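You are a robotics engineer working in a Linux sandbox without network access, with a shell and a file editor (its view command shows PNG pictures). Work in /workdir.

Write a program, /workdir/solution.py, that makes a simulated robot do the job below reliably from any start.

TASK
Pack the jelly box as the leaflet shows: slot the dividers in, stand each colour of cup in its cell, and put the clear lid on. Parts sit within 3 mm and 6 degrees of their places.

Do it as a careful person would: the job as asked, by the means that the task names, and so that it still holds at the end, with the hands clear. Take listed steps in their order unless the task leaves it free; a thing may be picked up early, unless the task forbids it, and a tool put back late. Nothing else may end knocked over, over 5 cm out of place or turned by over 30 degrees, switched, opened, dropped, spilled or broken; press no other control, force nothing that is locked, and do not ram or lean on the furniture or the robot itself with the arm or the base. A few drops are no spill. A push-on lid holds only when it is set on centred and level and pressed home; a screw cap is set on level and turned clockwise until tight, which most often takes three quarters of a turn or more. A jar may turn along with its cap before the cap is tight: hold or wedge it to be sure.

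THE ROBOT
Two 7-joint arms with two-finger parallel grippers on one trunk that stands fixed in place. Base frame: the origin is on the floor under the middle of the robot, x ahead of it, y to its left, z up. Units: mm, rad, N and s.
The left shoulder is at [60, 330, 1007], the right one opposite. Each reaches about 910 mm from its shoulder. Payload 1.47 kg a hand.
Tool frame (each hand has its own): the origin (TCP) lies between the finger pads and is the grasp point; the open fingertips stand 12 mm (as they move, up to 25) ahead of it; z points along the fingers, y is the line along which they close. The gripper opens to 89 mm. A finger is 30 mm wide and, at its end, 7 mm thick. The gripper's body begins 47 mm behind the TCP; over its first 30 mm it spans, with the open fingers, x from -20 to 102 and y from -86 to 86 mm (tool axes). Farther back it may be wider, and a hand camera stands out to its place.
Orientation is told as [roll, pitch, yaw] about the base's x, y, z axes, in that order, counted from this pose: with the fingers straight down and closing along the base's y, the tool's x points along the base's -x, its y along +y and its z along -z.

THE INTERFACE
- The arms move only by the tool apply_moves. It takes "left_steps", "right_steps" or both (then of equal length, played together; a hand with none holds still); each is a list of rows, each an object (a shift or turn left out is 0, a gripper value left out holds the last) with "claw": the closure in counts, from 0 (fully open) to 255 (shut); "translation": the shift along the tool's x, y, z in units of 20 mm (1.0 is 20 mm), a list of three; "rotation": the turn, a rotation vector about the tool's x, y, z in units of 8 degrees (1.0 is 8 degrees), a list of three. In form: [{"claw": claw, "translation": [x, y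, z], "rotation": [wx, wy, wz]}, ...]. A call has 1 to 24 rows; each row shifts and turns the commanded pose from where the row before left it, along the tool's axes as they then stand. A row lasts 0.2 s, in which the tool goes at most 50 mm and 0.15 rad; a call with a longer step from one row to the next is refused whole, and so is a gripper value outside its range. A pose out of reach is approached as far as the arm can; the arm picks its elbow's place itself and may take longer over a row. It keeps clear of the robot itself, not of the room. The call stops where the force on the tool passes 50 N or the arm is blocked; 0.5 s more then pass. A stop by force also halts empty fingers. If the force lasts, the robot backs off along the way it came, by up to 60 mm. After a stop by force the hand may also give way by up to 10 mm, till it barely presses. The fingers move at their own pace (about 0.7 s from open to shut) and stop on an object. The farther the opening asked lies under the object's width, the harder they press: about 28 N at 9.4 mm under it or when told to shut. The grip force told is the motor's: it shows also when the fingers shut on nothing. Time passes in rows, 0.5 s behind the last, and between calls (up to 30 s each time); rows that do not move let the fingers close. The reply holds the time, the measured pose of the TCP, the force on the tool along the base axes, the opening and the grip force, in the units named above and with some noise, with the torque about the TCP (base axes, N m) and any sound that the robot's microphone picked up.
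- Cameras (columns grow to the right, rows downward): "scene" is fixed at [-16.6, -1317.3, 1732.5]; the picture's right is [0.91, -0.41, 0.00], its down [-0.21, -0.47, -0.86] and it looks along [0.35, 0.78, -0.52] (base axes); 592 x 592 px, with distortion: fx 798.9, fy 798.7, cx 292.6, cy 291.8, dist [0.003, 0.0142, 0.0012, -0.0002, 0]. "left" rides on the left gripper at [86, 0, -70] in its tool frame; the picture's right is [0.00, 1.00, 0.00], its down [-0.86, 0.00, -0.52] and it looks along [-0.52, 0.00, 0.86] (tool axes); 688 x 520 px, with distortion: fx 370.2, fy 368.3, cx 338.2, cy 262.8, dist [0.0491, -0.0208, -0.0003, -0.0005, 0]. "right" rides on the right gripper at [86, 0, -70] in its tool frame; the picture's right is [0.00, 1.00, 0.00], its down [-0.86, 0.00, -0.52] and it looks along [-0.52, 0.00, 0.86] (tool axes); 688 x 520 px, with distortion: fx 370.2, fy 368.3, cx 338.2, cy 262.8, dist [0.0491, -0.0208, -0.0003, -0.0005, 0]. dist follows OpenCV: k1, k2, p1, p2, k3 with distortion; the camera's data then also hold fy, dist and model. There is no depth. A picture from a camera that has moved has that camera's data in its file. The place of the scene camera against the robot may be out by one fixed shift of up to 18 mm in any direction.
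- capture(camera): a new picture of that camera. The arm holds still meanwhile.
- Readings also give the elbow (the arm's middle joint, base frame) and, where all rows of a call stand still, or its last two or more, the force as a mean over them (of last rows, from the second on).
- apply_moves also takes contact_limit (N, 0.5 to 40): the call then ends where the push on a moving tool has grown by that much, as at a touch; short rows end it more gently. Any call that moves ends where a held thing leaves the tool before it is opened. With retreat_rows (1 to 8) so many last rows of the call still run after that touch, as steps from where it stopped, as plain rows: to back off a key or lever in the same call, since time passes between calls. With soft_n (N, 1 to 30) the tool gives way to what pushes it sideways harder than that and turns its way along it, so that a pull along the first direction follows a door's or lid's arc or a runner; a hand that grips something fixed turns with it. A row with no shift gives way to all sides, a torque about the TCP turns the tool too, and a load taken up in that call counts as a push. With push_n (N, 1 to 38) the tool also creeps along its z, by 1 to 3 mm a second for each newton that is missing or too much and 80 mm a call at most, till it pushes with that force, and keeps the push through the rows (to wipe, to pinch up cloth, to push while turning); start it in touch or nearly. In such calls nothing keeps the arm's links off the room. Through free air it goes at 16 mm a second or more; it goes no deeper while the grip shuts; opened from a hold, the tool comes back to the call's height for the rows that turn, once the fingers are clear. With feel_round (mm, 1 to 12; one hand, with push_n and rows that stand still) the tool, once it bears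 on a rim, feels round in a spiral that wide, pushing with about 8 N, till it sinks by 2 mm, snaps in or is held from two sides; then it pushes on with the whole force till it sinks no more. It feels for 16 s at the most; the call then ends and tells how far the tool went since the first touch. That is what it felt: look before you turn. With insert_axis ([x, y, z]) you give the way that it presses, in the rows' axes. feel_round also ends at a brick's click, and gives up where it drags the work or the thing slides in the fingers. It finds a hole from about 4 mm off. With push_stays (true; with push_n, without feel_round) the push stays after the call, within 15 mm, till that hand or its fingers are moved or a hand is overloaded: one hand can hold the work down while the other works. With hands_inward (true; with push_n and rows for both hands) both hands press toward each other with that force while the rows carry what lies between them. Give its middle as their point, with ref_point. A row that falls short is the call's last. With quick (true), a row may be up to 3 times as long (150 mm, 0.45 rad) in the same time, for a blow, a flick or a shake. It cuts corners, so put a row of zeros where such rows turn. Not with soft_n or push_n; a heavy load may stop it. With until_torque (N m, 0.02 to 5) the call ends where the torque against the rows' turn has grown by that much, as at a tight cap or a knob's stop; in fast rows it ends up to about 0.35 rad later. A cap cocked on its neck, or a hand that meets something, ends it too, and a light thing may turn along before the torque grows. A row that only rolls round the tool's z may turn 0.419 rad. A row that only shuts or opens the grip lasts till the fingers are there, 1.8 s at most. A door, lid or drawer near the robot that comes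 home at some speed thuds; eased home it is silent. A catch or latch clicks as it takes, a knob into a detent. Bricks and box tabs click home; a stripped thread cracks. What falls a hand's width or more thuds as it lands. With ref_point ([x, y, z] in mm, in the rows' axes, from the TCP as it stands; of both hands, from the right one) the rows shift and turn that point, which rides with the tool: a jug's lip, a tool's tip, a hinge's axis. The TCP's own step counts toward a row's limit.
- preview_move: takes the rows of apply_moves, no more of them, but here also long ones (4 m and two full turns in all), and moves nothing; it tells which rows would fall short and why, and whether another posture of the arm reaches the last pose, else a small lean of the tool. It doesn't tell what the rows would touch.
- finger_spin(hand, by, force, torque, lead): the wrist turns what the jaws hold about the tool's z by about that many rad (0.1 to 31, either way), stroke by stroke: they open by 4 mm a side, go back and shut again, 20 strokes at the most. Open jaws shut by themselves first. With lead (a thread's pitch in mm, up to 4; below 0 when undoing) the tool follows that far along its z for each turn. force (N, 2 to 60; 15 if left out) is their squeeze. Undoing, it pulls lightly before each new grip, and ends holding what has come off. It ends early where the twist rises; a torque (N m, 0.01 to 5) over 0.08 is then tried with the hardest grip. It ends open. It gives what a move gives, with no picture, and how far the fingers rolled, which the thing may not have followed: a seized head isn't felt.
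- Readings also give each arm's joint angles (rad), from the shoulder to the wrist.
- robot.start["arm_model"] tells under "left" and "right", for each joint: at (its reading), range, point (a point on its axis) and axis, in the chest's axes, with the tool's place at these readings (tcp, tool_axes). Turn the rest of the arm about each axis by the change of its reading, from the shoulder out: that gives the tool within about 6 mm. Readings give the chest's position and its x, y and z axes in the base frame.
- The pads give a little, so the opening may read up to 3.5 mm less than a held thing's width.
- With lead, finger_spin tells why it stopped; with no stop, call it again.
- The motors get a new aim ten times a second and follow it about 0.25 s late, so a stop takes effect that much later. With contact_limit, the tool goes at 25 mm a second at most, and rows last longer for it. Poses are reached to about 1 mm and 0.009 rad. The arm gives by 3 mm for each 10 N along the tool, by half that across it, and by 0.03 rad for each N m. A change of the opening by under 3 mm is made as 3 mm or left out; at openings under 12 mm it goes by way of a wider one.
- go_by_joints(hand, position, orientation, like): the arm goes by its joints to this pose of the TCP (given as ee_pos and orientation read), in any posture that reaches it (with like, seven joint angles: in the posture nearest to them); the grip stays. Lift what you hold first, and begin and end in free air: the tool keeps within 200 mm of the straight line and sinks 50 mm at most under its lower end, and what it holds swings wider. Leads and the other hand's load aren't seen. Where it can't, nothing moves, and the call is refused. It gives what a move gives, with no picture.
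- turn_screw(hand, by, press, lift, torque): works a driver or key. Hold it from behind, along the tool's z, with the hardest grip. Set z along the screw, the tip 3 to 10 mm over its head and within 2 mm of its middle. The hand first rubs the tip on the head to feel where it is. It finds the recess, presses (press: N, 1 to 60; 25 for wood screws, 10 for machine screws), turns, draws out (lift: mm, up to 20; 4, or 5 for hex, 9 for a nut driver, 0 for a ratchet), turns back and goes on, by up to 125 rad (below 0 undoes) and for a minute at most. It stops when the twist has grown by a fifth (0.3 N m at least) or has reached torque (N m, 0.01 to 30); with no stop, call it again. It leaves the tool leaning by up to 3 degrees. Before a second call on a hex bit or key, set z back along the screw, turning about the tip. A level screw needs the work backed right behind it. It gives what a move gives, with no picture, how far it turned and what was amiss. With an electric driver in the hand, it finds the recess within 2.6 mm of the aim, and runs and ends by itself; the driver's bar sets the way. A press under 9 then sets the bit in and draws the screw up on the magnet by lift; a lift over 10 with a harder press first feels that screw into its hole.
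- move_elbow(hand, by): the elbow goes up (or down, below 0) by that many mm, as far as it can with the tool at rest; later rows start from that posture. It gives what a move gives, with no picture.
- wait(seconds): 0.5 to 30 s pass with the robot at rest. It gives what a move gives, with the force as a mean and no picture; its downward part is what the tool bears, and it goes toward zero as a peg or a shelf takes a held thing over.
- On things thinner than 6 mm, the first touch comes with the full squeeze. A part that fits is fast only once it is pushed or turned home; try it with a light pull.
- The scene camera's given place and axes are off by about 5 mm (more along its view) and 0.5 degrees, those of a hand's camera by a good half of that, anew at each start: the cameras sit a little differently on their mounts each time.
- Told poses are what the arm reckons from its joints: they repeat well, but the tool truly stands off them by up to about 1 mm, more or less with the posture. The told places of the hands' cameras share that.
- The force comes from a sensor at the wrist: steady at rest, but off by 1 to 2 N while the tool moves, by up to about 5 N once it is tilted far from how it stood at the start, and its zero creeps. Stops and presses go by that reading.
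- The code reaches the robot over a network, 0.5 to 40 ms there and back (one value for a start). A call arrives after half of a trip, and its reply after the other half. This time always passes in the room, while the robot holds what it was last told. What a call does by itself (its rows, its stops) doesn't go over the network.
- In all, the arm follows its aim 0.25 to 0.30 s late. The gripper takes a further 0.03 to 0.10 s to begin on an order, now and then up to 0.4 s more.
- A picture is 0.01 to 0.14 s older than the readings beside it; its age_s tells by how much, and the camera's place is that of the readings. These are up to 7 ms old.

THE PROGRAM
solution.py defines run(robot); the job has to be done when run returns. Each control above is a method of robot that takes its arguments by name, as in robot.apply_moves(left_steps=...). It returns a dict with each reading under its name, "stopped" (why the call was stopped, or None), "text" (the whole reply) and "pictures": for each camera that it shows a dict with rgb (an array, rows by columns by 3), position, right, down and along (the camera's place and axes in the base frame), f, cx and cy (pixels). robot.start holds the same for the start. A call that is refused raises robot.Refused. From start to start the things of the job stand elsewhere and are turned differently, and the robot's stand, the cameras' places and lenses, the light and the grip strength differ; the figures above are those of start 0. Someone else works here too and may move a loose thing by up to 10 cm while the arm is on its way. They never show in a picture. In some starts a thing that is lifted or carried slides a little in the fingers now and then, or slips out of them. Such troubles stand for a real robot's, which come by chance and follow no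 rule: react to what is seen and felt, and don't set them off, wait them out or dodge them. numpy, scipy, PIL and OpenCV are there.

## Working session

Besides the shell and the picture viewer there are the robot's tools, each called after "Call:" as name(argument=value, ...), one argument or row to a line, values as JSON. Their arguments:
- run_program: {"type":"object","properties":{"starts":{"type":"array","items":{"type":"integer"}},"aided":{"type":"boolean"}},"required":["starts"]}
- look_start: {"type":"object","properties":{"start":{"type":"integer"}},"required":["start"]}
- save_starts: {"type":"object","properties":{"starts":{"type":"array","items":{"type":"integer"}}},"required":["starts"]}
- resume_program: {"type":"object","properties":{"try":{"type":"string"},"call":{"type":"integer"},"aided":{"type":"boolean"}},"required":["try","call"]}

Start 0 reads:
t: 0.0
left_ee_pos: [432.8, 164.1, 1068.7]
left_orientation: [-0.002, 0.0, 0.002]
left_ft_force: [0.0, 0.0, 0.0]
left_wrist_torque: [0.0, 0.0, 0.0]
left_opening: 88.7
left_finger_force: 0.0
left_joint angles: [0.691, -0.25, -0.239, 2.002, -0.058, 1.382, -2.669]
left_elbow: [49.9, 354.0, 1304.0]
right_ee_pos: [369.4, -132.3, 1087.8]
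right_orientation: [0.002, 0.0, -0.002]
right_ft_force: [0.0, 0.0, 0.0]
right_wrist_torque: [0.0, 0.0, 0.0]
right_opening: 88.7
right_finger_force: 0.0
right_joint angles: [1.042, -0.41, -0.374, 2.065, -0.145, 1.461, -2.428]
right_elbow: [40.0, -402.1, 1295.0]
chest position: [-0.0, 0.2, 1007.0]
chest axes: [[1.0, -0.0002, 0.0], [0.0002, 1.0, 0.0], [0.0, 0.0, 1.0]]
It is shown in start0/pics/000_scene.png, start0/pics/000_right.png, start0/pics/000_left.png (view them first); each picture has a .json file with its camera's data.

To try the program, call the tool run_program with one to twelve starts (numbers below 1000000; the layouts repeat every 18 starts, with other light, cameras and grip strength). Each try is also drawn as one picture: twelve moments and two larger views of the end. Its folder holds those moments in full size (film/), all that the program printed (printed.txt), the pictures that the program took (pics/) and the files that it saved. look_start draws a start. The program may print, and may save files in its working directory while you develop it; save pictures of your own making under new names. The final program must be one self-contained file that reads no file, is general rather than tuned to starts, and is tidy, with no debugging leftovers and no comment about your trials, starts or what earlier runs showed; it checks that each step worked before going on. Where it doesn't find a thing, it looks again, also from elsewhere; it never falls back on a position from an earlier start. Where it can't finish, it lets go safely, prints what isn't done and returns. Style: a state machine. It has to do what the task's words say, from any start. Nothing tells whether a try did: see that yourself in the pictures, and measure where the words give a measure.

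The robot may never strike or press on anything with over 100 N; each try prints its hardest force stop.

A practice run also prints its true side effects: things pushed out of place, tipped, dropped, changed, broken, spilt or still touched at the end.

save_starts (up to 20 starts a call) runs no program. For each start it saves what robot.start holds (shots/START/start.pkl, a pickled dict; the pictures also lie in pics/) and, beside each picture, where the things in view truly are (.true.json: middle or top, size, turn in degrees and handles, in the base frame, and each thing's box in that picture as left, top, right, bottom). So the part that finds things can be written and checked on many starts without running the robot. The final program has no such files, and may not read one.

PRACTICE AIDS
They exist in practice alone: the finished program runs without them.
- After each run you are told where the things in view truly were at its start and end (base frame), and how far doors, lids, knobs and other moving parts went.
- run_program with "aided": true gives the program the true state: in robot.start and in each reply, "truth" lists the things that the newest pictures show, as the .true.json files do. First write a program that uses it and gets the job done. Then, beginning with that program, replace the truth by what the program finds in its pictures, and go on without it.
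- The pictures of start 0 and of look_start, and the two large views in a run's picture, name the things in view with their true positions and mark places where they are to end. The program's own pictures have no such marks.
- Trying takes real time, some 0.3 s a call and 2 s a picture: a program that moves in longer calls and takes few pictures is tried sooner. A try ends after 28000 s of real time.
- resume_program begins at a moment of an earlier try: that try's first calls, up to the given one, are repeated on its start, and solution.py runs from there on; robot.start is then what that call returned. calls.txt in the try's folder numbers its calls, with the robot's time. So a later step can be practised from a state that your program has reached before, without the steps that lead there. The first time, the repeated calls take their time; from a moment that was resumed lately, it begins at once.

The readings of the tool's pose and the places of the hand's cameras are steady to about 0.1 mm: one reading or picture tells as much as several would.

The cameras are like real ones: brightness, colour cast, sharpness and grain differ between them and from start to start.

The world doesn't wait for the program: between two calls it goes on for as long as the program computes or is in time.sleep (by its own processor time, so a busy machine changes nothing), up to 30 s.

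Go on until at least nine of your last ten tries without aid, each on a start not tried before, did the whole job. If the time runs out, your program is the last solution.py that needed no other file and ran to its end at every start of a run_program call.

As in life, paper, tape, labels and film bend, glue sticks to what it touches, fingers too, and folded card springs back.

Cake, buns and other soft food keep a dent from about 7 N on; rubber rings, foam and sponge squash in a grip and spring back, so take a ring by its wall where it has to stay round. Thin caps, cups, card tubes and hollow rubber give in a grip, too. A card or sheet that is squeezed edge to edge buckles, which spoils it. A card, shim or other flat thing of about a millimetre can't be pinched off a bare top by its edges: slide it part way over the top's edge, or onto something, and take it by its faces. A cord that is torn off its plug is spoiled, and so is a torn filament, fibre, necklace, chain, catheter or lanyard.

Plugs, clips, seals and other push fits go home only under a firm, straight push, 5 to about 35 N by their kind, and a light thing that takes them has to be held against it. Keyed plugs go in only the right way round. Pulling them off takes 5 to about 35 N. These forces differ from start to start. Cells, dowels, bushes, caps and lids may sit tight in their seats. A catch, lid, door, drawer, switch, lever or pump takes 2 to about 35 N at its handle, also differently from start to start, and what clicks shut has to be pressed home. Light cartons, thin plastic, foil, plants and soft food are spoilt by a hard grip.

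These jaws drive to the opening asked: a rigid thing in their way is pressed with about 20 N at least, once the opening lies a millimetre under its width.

```bash
cd /workdir; ls -laR . | head -50; cat start0/pics/*.json
```

```text
.:
total 16
drwxr-xr-x  4 agent agent 4096 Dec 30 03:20 .
drwxr-xr-x 22 root  root  4096 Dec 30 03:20 ..
drwxr-xr-x  2 agent agent 4096 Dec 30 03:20 pics
drwxr-xr-x  3 agent agent 4096 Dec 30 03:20 start0

./pics:
total 8
drwxr-xr-x 2 agent agent 4096 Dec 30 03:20 .
drwxr-xr-x 4 agent agent 4096 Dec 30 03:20 ..

./start0:
total 12
drwxr-xr-x 3 agent agent 4096 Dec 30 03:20 .
drwxr-xr-x 4 agent agent 4096 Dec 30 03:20 ..
drwxr-xr-x 2 agent agent 4096 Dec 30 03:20 pics

./start0/pics:
total 1704
drwxr-xr-x 2 agent agent   4096 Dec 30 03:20 .
drwxr-xr-x 3 agent agent   4096 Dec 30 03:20 ..
-rw-r--r-- 1 agent agent    274 Jan  1  1970 000_left.json
-rw-r--r-- 1 agent agent 576167 Jan  1  1970 000_left.png
-rw-r--r-- 1 agent agent    274 Jan  1  1970 000_right.json
-rw-r--r-- 1 agent agent 551545 Jan  1  1970 000_right.png
-rw-r--r-- 1 agent agent    275 Jan  1  1970 000_scene.json
-rw-r--r-- 1 agent agent 592767 Jan  1  1970 000_scene.png
{"position": [346.1, 164.4, 1138.5], "right": [-0.0016, 1.0, -0.0009], "down": [0.8556, 0.0018, 0.5176], "along": [0.5176, 0.0001, -0.8556], "f": 370.2, "cx": 338.2, "cy": 262.8, "fy": 368.3, "dist": [0.0491, -0.0208, -0.0003, -0.0005, 0], "model": "radial", "age_s": 0.022}{"position": [282.4, -131.8, 1159.1], "right": [0.0019, 1.0, 0.0027], "down": [0.8557, -0.0031, 0.5174], "along": [0.5174, 0.0012, -0.8557], "f": 370.2, "cx": 338.2, "cy": 262.8, "fy": 368.3, "dist": [0.0491, -0.0208, -0.0003, -0.0005, 0], "model": "radial", "age_s": 0.033}{"position": [-16.6, -1317.3, 1732.5], "right": [0.9109, -0.4126, 0.0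], "down": [-0.2133, -0.4708, -0.8561], "along": [0.3532, 0.7798, -0.5169], "f": 798.9, "cx": 292.6, "cy": 291.8, "fy": 798.7, "dist": [0.003, 0.0142, 0.0012, -0.0002, 0], "model": "radial", "age_s": 0.025}
```

View /workdir/start0/pics/000_scene.png

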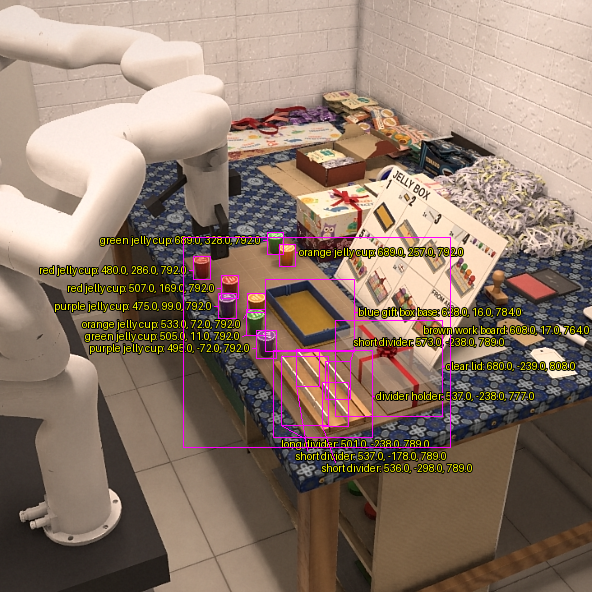

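View /workdir/start0/pics/000_right.png

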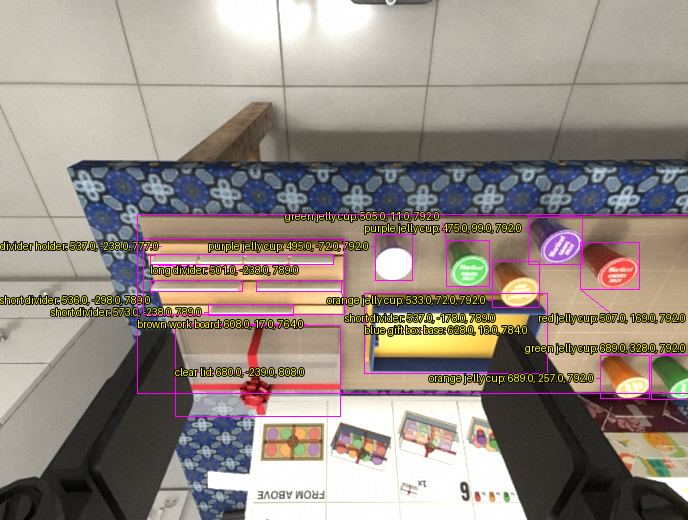

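View /workdir/start0/pics/000_left.png

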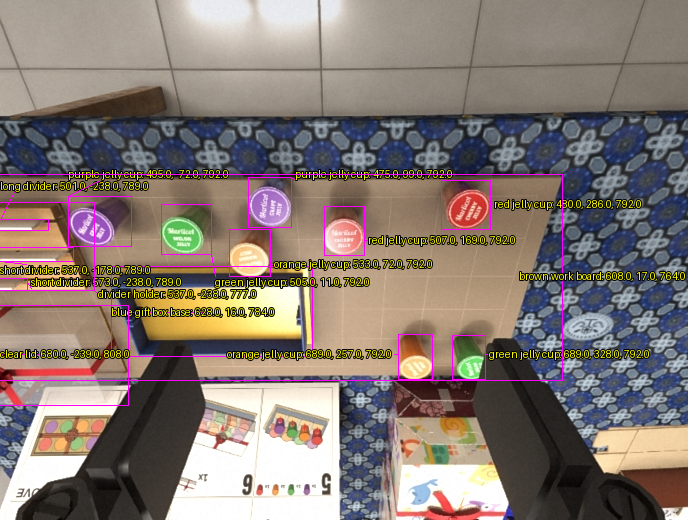

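Call:
save_starts(
  starts=[0,1,2,3,4,5,6,7,8,9,10,11,12,13,14,15,16,17],
)

```text
shots/0: start.pkl, pics/000_scene.true.json, pics/000_right.true.json, pics/000_left.true.json
shots/1: start.pkl, pics/000_scene.true.json, pics/000_right.true.json, pics/000_left.true.json
shots/2: start.pkl, pics/000_scene.true.json, pics/000_right.true.json, pics/000_left.true.json
shots/3: start.pkl, pics/000_scene.true.json, pics/000_right.true.json, pics/000_left.true.json
shots/4: start.pkl, pics/000_scene.true.json, pics/000_right.true.json, pics/000_left.true.json
shots/5: start.pkl, pics/000_scene.true.json, pics/000_right.true.json, pics/000_left.true.json
shots/6: start.pkl, pics/000_scene.true.json, pics/000_right.true.json, pics/000_left.true.json
shots/7: start.pkl, pics/000_scene.true.json, pics/000_right.true.json, pics/000_left.true.json
shots/8: start.pkl, pics/000_scene.true.json, pics/000_right.true.json, pics/000_left.true.json
shots/9: start.pkl, pics/000_scene.true.json, pics/000_right.true.json, pics/000_left.true.json
shots/10: start.pkl, pics/000_scene.true.json, pics/000_right.true.json, pics/000_left.true.json
shots/11: start.pkl, pics/000_scene.true.json, pics/000_right.true.json, pics/000_left.true.json
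shots/12: start.pkl, pics/000_scene.true.json, pics/000_right.true.json, pics/000_left.true.json
shots/13: start.pkl, pics/000_scene.true.json, pics/000_right.true.json, pics/000_left.true.json
shots/14: start.pkl, pics/000_scene.true.json, pics/000_right.true.json, pics/000_left.true.json
shots/15: start.pkl, pics/000_scene.true.json, pics/000_right.true.json, pics/000_left.true.json
shots/16: start.pkl, pics/000_scene.true.json, pics/000_right.true.json, pics/000_left.true.json
shots/17: start.pkl, pics/000_scene.true.json, pics/000_right.true.json, pics/000_left.true.json
```

```bash
cd /workdir; ls -R shots | head -40; nproc; free -g; python3 -c "import cv2, scipy, numpy, sys; print(cv2.__version__, scipy.__version__, numpy.__version__, sys.version)"
```

```text
shots:
0
1
10
11
12
13
14
15
16
17
2
3
4
5
6
7
8
9

shots/0:
pics
start.pkl

shots/0/pics:
000_left.json
000_left.png
000_left.true.json
000_right.json
000_right.png
000_right.true.json
000_scene.json
000_scene.png
000_scene.true.json

shots/1:
pics
start.pkl

shots/1/pics:
2
               total        used        free      shared  buff/cache   available
Mem:               3           0           3           0           0           3
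Swap:              0           0           0
4.12.0 1.16.1 2.3.5 3.13.15 (main, Aug  5 2026, 12:25:43) [GCC 15.3.0]
```

```bash
cd /workdir; cat shots/0/pics/000_scene.true.json; echo; python3 -c "
import pickle
d=pickle.load(open('shots/0/start.pkl','rb'))
for k,v in d.items():
    if k=='pictures':
        for c,p in v.items(): print(c,{a:(b if a!='rgb' else b.shape) for a,b in p.items()})
    else: print(k,repr(v))
"
```

```text
{"time_s": 0.0, "things": [{"name": "blue gift box base", "centre": [628.0, 16.0, 784.0], "size": [222.0, 120.0, 30.0], "yaw": -90.0, "tilt": 0, "foot_top_z": [769.0, 799.0], "box": [265, 279, 354, 351]}, {"name": "long divider", "centre": [501.0, -238.0, 789.0], "size": [201.0, 3.0, 30.0], "yaw": -90.0, "tilt": 0, "foot_top_z": [774.0, 804.0], "box": [281, 356, 328, 425]}, {"name": "short divider", "centre": [537.0, -178.0, 789.0], "size": [99.0, 3.0, 30.0], "yaw": -90.0, "tilt": 0, "foot_top_z": [774.0, 804.0], "box": [296, 349, 319, 386]}, {"name": "short divider", "centre": [536.0, -298.0, 789.0], "size": [99.0, 3.0, 30.0], "yaw": -90.0, "tilt": 0, "foot_top_z": [774.0, 804.0], "box": [322, 382, 348, 426]}, {"name": "short divider", "centre": [573.0, -238.0, 789.0], "size": [99.0, 3.0, 30.0], "yaw": -90.0, "tilt": 0, "foot_top_z": [774.0, 804.0], "box": [325, 361, 350, 399]}, {"name": "red jelly cup", "centre": [507.0, 169.0, 792.0], "size": [37.0, 37.0, 46.0], "yaw": 91.0, "tilt": 0, "foot_top_z": [769.0, 815.0], "box": [221, 275, 238, 298]}, {"name": "orange jelly cup", "centre": [533.0, 72.0, 792.0], "size": [37.0, 37.0, 46.0], "yaw": -79.0, "tilt": 0, "foot_top_z": [769.0, 815.0], "box": [247, 293, 265, 312]}, {"name": "green jelly cup", "centre": [689.0, 328.0, 792.0], "size": [37.0, 37.0, 46.0], "yaw": -157.0, "tilt": 0, "foot_top_z":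 [769.0, 815.0], "box": [267, 232, 283, 254]}, {"name": "purple jelly cup", "centre": [475.0, 99.0, 792.0], "size": [37.0, 37.0, 46.0], "yaw": 167.0, "tilt": 0, "foot_top_z": [769.0, 815.0], "box": [218, 293, 236, 318]}, {"name": "red jelly cup", "centre": [480.0, 286.0, 792.0], "size": [37.0, 37.0, 46.0], "yaw": 165.0, "tilt": 0, "foot_top_z": [769.0, 815.0], "box": [193, 256, 210, 279]}, {"name": "orange jelly cup", "centre": [689.0, 257.0, 792.0], "size": [37.0, 37.0, 46.0], "yaw": -146.0, "tilt": 0, "foot_top_z": [769.0, 815.0], "box": [279, 244, 295, 266]}, {"name": "green jelly cup", "centre": [505.0, 11.0, 792.0], "size": [37.0, 37.0, 46.0], "yaw": 88.0, "tilt": 0, "foot_top_z": [769.0, 815.0], "box": [246, 309, 265, 335]}, {"name": "purple jelly cup", "centre": [495.0, -72.0, 792.0], "size": [37.0, 37.0, 46.0], "yaw": 140.0, "tilt": 0, "foot_top_z": [769.0, 815.0], "box": [256, 330, 276, 358]}, {"name": "clear lid", "centre": [680.0, -239.0, 808.0], "size": [216.0, 114.0, 78.0], "yaw": -90.0, "tilt": 0, "foot_top_z": [769.0, 847.0], "box": [335, 320, 442, 416]}, {"name": "divider holder", "centre": [537.0, -238.0, 777.0], "size": [224.0, 100.0, 17.0], "yaw": -90.0, "tilt": 0, "foot_top_z": [769.0, 786.0], "box": [273, 350, 372, 437]}, {"name": "brown work board", "centre": [608.0, 17.0, 764.0], "size": [750.0, 290.0, 9.0], "yaw": -90.0, "tilt": 0, "foot_top_z": [760.0, 769.0], "box": [183, 237, 450, 447]}]}
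stopped None
text 't: 0.0\nleft_ee_pos: [432.8, 164.1, 1068.7]\nleft_orientation: [-0.002, 0.0, 0.002]\nleft_ft_force: [0.0, 0.0, 0.0]\nleft_wrist_torque: [0.0, 0.0, 0.0]\nleft_opening: 88.7\nleft_finger_force: 0.0\nleft_joint angles: [0.691, -0.25, -0.239, 2.002, -0.058, 1.382, -2.669]\nleft_elbow: [49.9, 354.0, 1304.0]\nright_ee_pos: [369.4, -132.3, 1087.8]\nright_orientation: [0.002, 0.0, -0.002]\nright_ft_force: [0.0, 0.0, 0.0]\nright_wrist_torque: [0.0, 0.0, 0.0]\nright_opening: 88.7\nright_finger_force: 0.0\nright_joint angles: [1.042, -0.41, -0.374, 2.065, -0.145, 1.461, -2.428]\nright_elbow: [40.0, -402.1, 1295.0]\nchest position: [-0.0, 0.2, 1007.0]\nchest axes: [[1.0, -0.0002, 0.0], [0.0002, 1.0, 0.0], [0.0, 0.0, 1.0]]'
t 0.0
left_ee_pos [432.8, 164.1, 1068.7]
left_orientation [-0.002, 0.0, 0.002]
left_ft_force [0.0, 0.0, 0.0]
left_wrist_torque [0.0, 0.0, 0.0]
left_opening 88.7
left_finger_force 0.0
left_joint angles [0.691, -0.25, -0.239, 2.002, -0.058, 1.382, -2.669]
left_elbow [49.9, 354.0, 1304.0]
right_ee_pos [369.4, -132.3, 1087.8]
right_orientation [0.002, 0.0, -0.002]
right_ft_force [0.0, 0.0, 0.0]
right_wrist_torque [0.0, 0.0, 0.0]
right_opening 88.7
right_finger_force 0.0
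right_joint angles [1.042, -0.41, -0.374, 2.065, -0.145, 1.461, -2.428]
right_elbow [40.0, -402.1, 1295.0]
chest position [-0.0, 0.2, 1007.0]
chest axes [[1.0, -0.0002, 0.0], [0.0002, 1.0, 0.0], [0.0, 0.0, 1.0]]
scene {'position': array([  -16.6, -1317.3,  1732.5]), 'right': array([ 0.9109, -0.4126,  0.    ]), 'down': array([-0.2133, -0.4708, -0.8561]), 'along': array([ 0.3532,  0.7798, -0.5169]), 'f': 798.9, 'cx': 292.6, 'cy': 291.8, 'fy': 798.7, 'dist': array([ 0.003 ,  0.0142,  0.0012, -0.0002,  0.    ]), 'model': 'radial', 'age_s': 0.025, 'rgb': (592, 592, 3)}
right {'position': array([ 282.4, -131.8, 1159.1]), 'right': array([0.0019, 1.    , 0.0027]), 'down': array([ 0.8557, -0.0031,  0.5174]), 'along': array([ 0.5174,  0.0012, -0.8557]), 'f': 370.2, 'cx': 338.2, 'cy': 262.8, 'fy': 368.3, 'dist': array([ 0.0491, -0.0208, -0.0003, -0.0005,  0.    ]), 'model': 'radial', 'age_s': 0.033, 'rgb': (520, 688, 3)}
left {'position': array([ 346.1,  164.4, 1138.5]), 'right': array([-1.6e-03,  1.0e+00, -9.0e-04]), 'down': array([0.8556, 0.0018, 0.5176]), 'along': array([ 5.176e-01,  1.000e-04, -8.556e-01]), 'f': 370.2, 'cx': 338.2, 'cy': 262.8, 'fy': 368.3, 'dist': array([ 0.0491, -0.0208, -0.0003, -0.0005,  0.    ]), 'model': 'radial', 'age_s': 0.022, 'rgb': (520, 688, 3)}
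arm_model {'left': {'at': [0.69115, -0.24906, -0.23824, 2.00154, -0.05794, 1.3823, -2.66913], 'range': [[-3.05433, 3.05433], [-2.02458, 2.05949], [-3.05433, 3.05433], [-0.05236, 3.15905], [-3.05433, 3.05433], [-1.65806, 3.10669], [-3.05433, 3.05433]], 'point': [[60.0, 330.0, 0.0], [60.0, 330.0, 0.0], [4.3, 376.0, 284.0], [50.3, 354.1, 296.5], [365.1, 198.9, 308.5], [365.1, 198.9, 308.5], [432.9, 164.3, 211.5]], 'axis': [[0.0, 0.0, -1.0], [0.6374, 0.7705, 0.0], [0.19, -0.1571, -0.9691], [0.4431, 0.8946, -0.0582], [-0.8754, 0.4458, 0.1869], [0.4536, 0.8912, -0.0012], [0.0001, 0.0013, 1.0]], 'slides': [False, False, False, False, False, False, False], 'tcp': [432.8, 164.1, 61.7], 'tool_axes': [[-1.0, -0.0018, 0.0001], [-0.0018, 1.0, -0.0013], [-0.0001, -0.0013, -1.0]]}, 'right': {'at': [1.04231, -0.40998, -0.37402, 2.0642, -0.14539, 1.46154, -2.4274], 'range': [[-3.05433, 3.05433], [-2.02458, 2.05949], [-3.05433, 3.05433], [-0.05236, 3.15905], [-3.05433, 3.05433], [-1.65806, 3.10669], [-3.05433, 3.05433]], 'point': [[60.0, -330.0, 0.0], [60.0, -330.0, 0.0], [1.1, -430.9, 268.7], [40.3, -401.8, 288.2], [311.6, -182.4, 327.6], [311.6, -182.4, 327.6], [369.1, -132.5, 230.7]], 'axis': [[0.0, 0.0, 1.0], [-0.8635, 0.5043, 0.0], [-0.201, -0.3442, 0.9171], [-0.6349, 0.7588, 0.1456], [0.7522, 0.6501, -0.1076], [-0.6537, 0.7567, 0.0017], [0.0, 0.0022, -1.0]], 'slides': [False, False, False, False, False, False, False], 'tcp': [369.1, -132.1, 80.9], 'tool_axes': [[-1.0, 0.0016, 0.0], [0.0016, 1.0, 0.0022], [0.0, 0.0022, -1.0]]}}
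```

```bash
cd /workdir; mkdir -p tmp; python3 -c "
from PIL import Image
for name,rng in (('a',range(0,9)),('b',range(9,18))):
    W=Image.new('RGB',(592*3,592*3))
    for k,i in enumerate(rng):
        W.paste(Image.open(f'shots/{i}/pics/000_scene.png'),(592*(k%3),592*(k//3)))
    W.save(f'tmp/scene_{name}.png')
"
```

```text
(no output)
```

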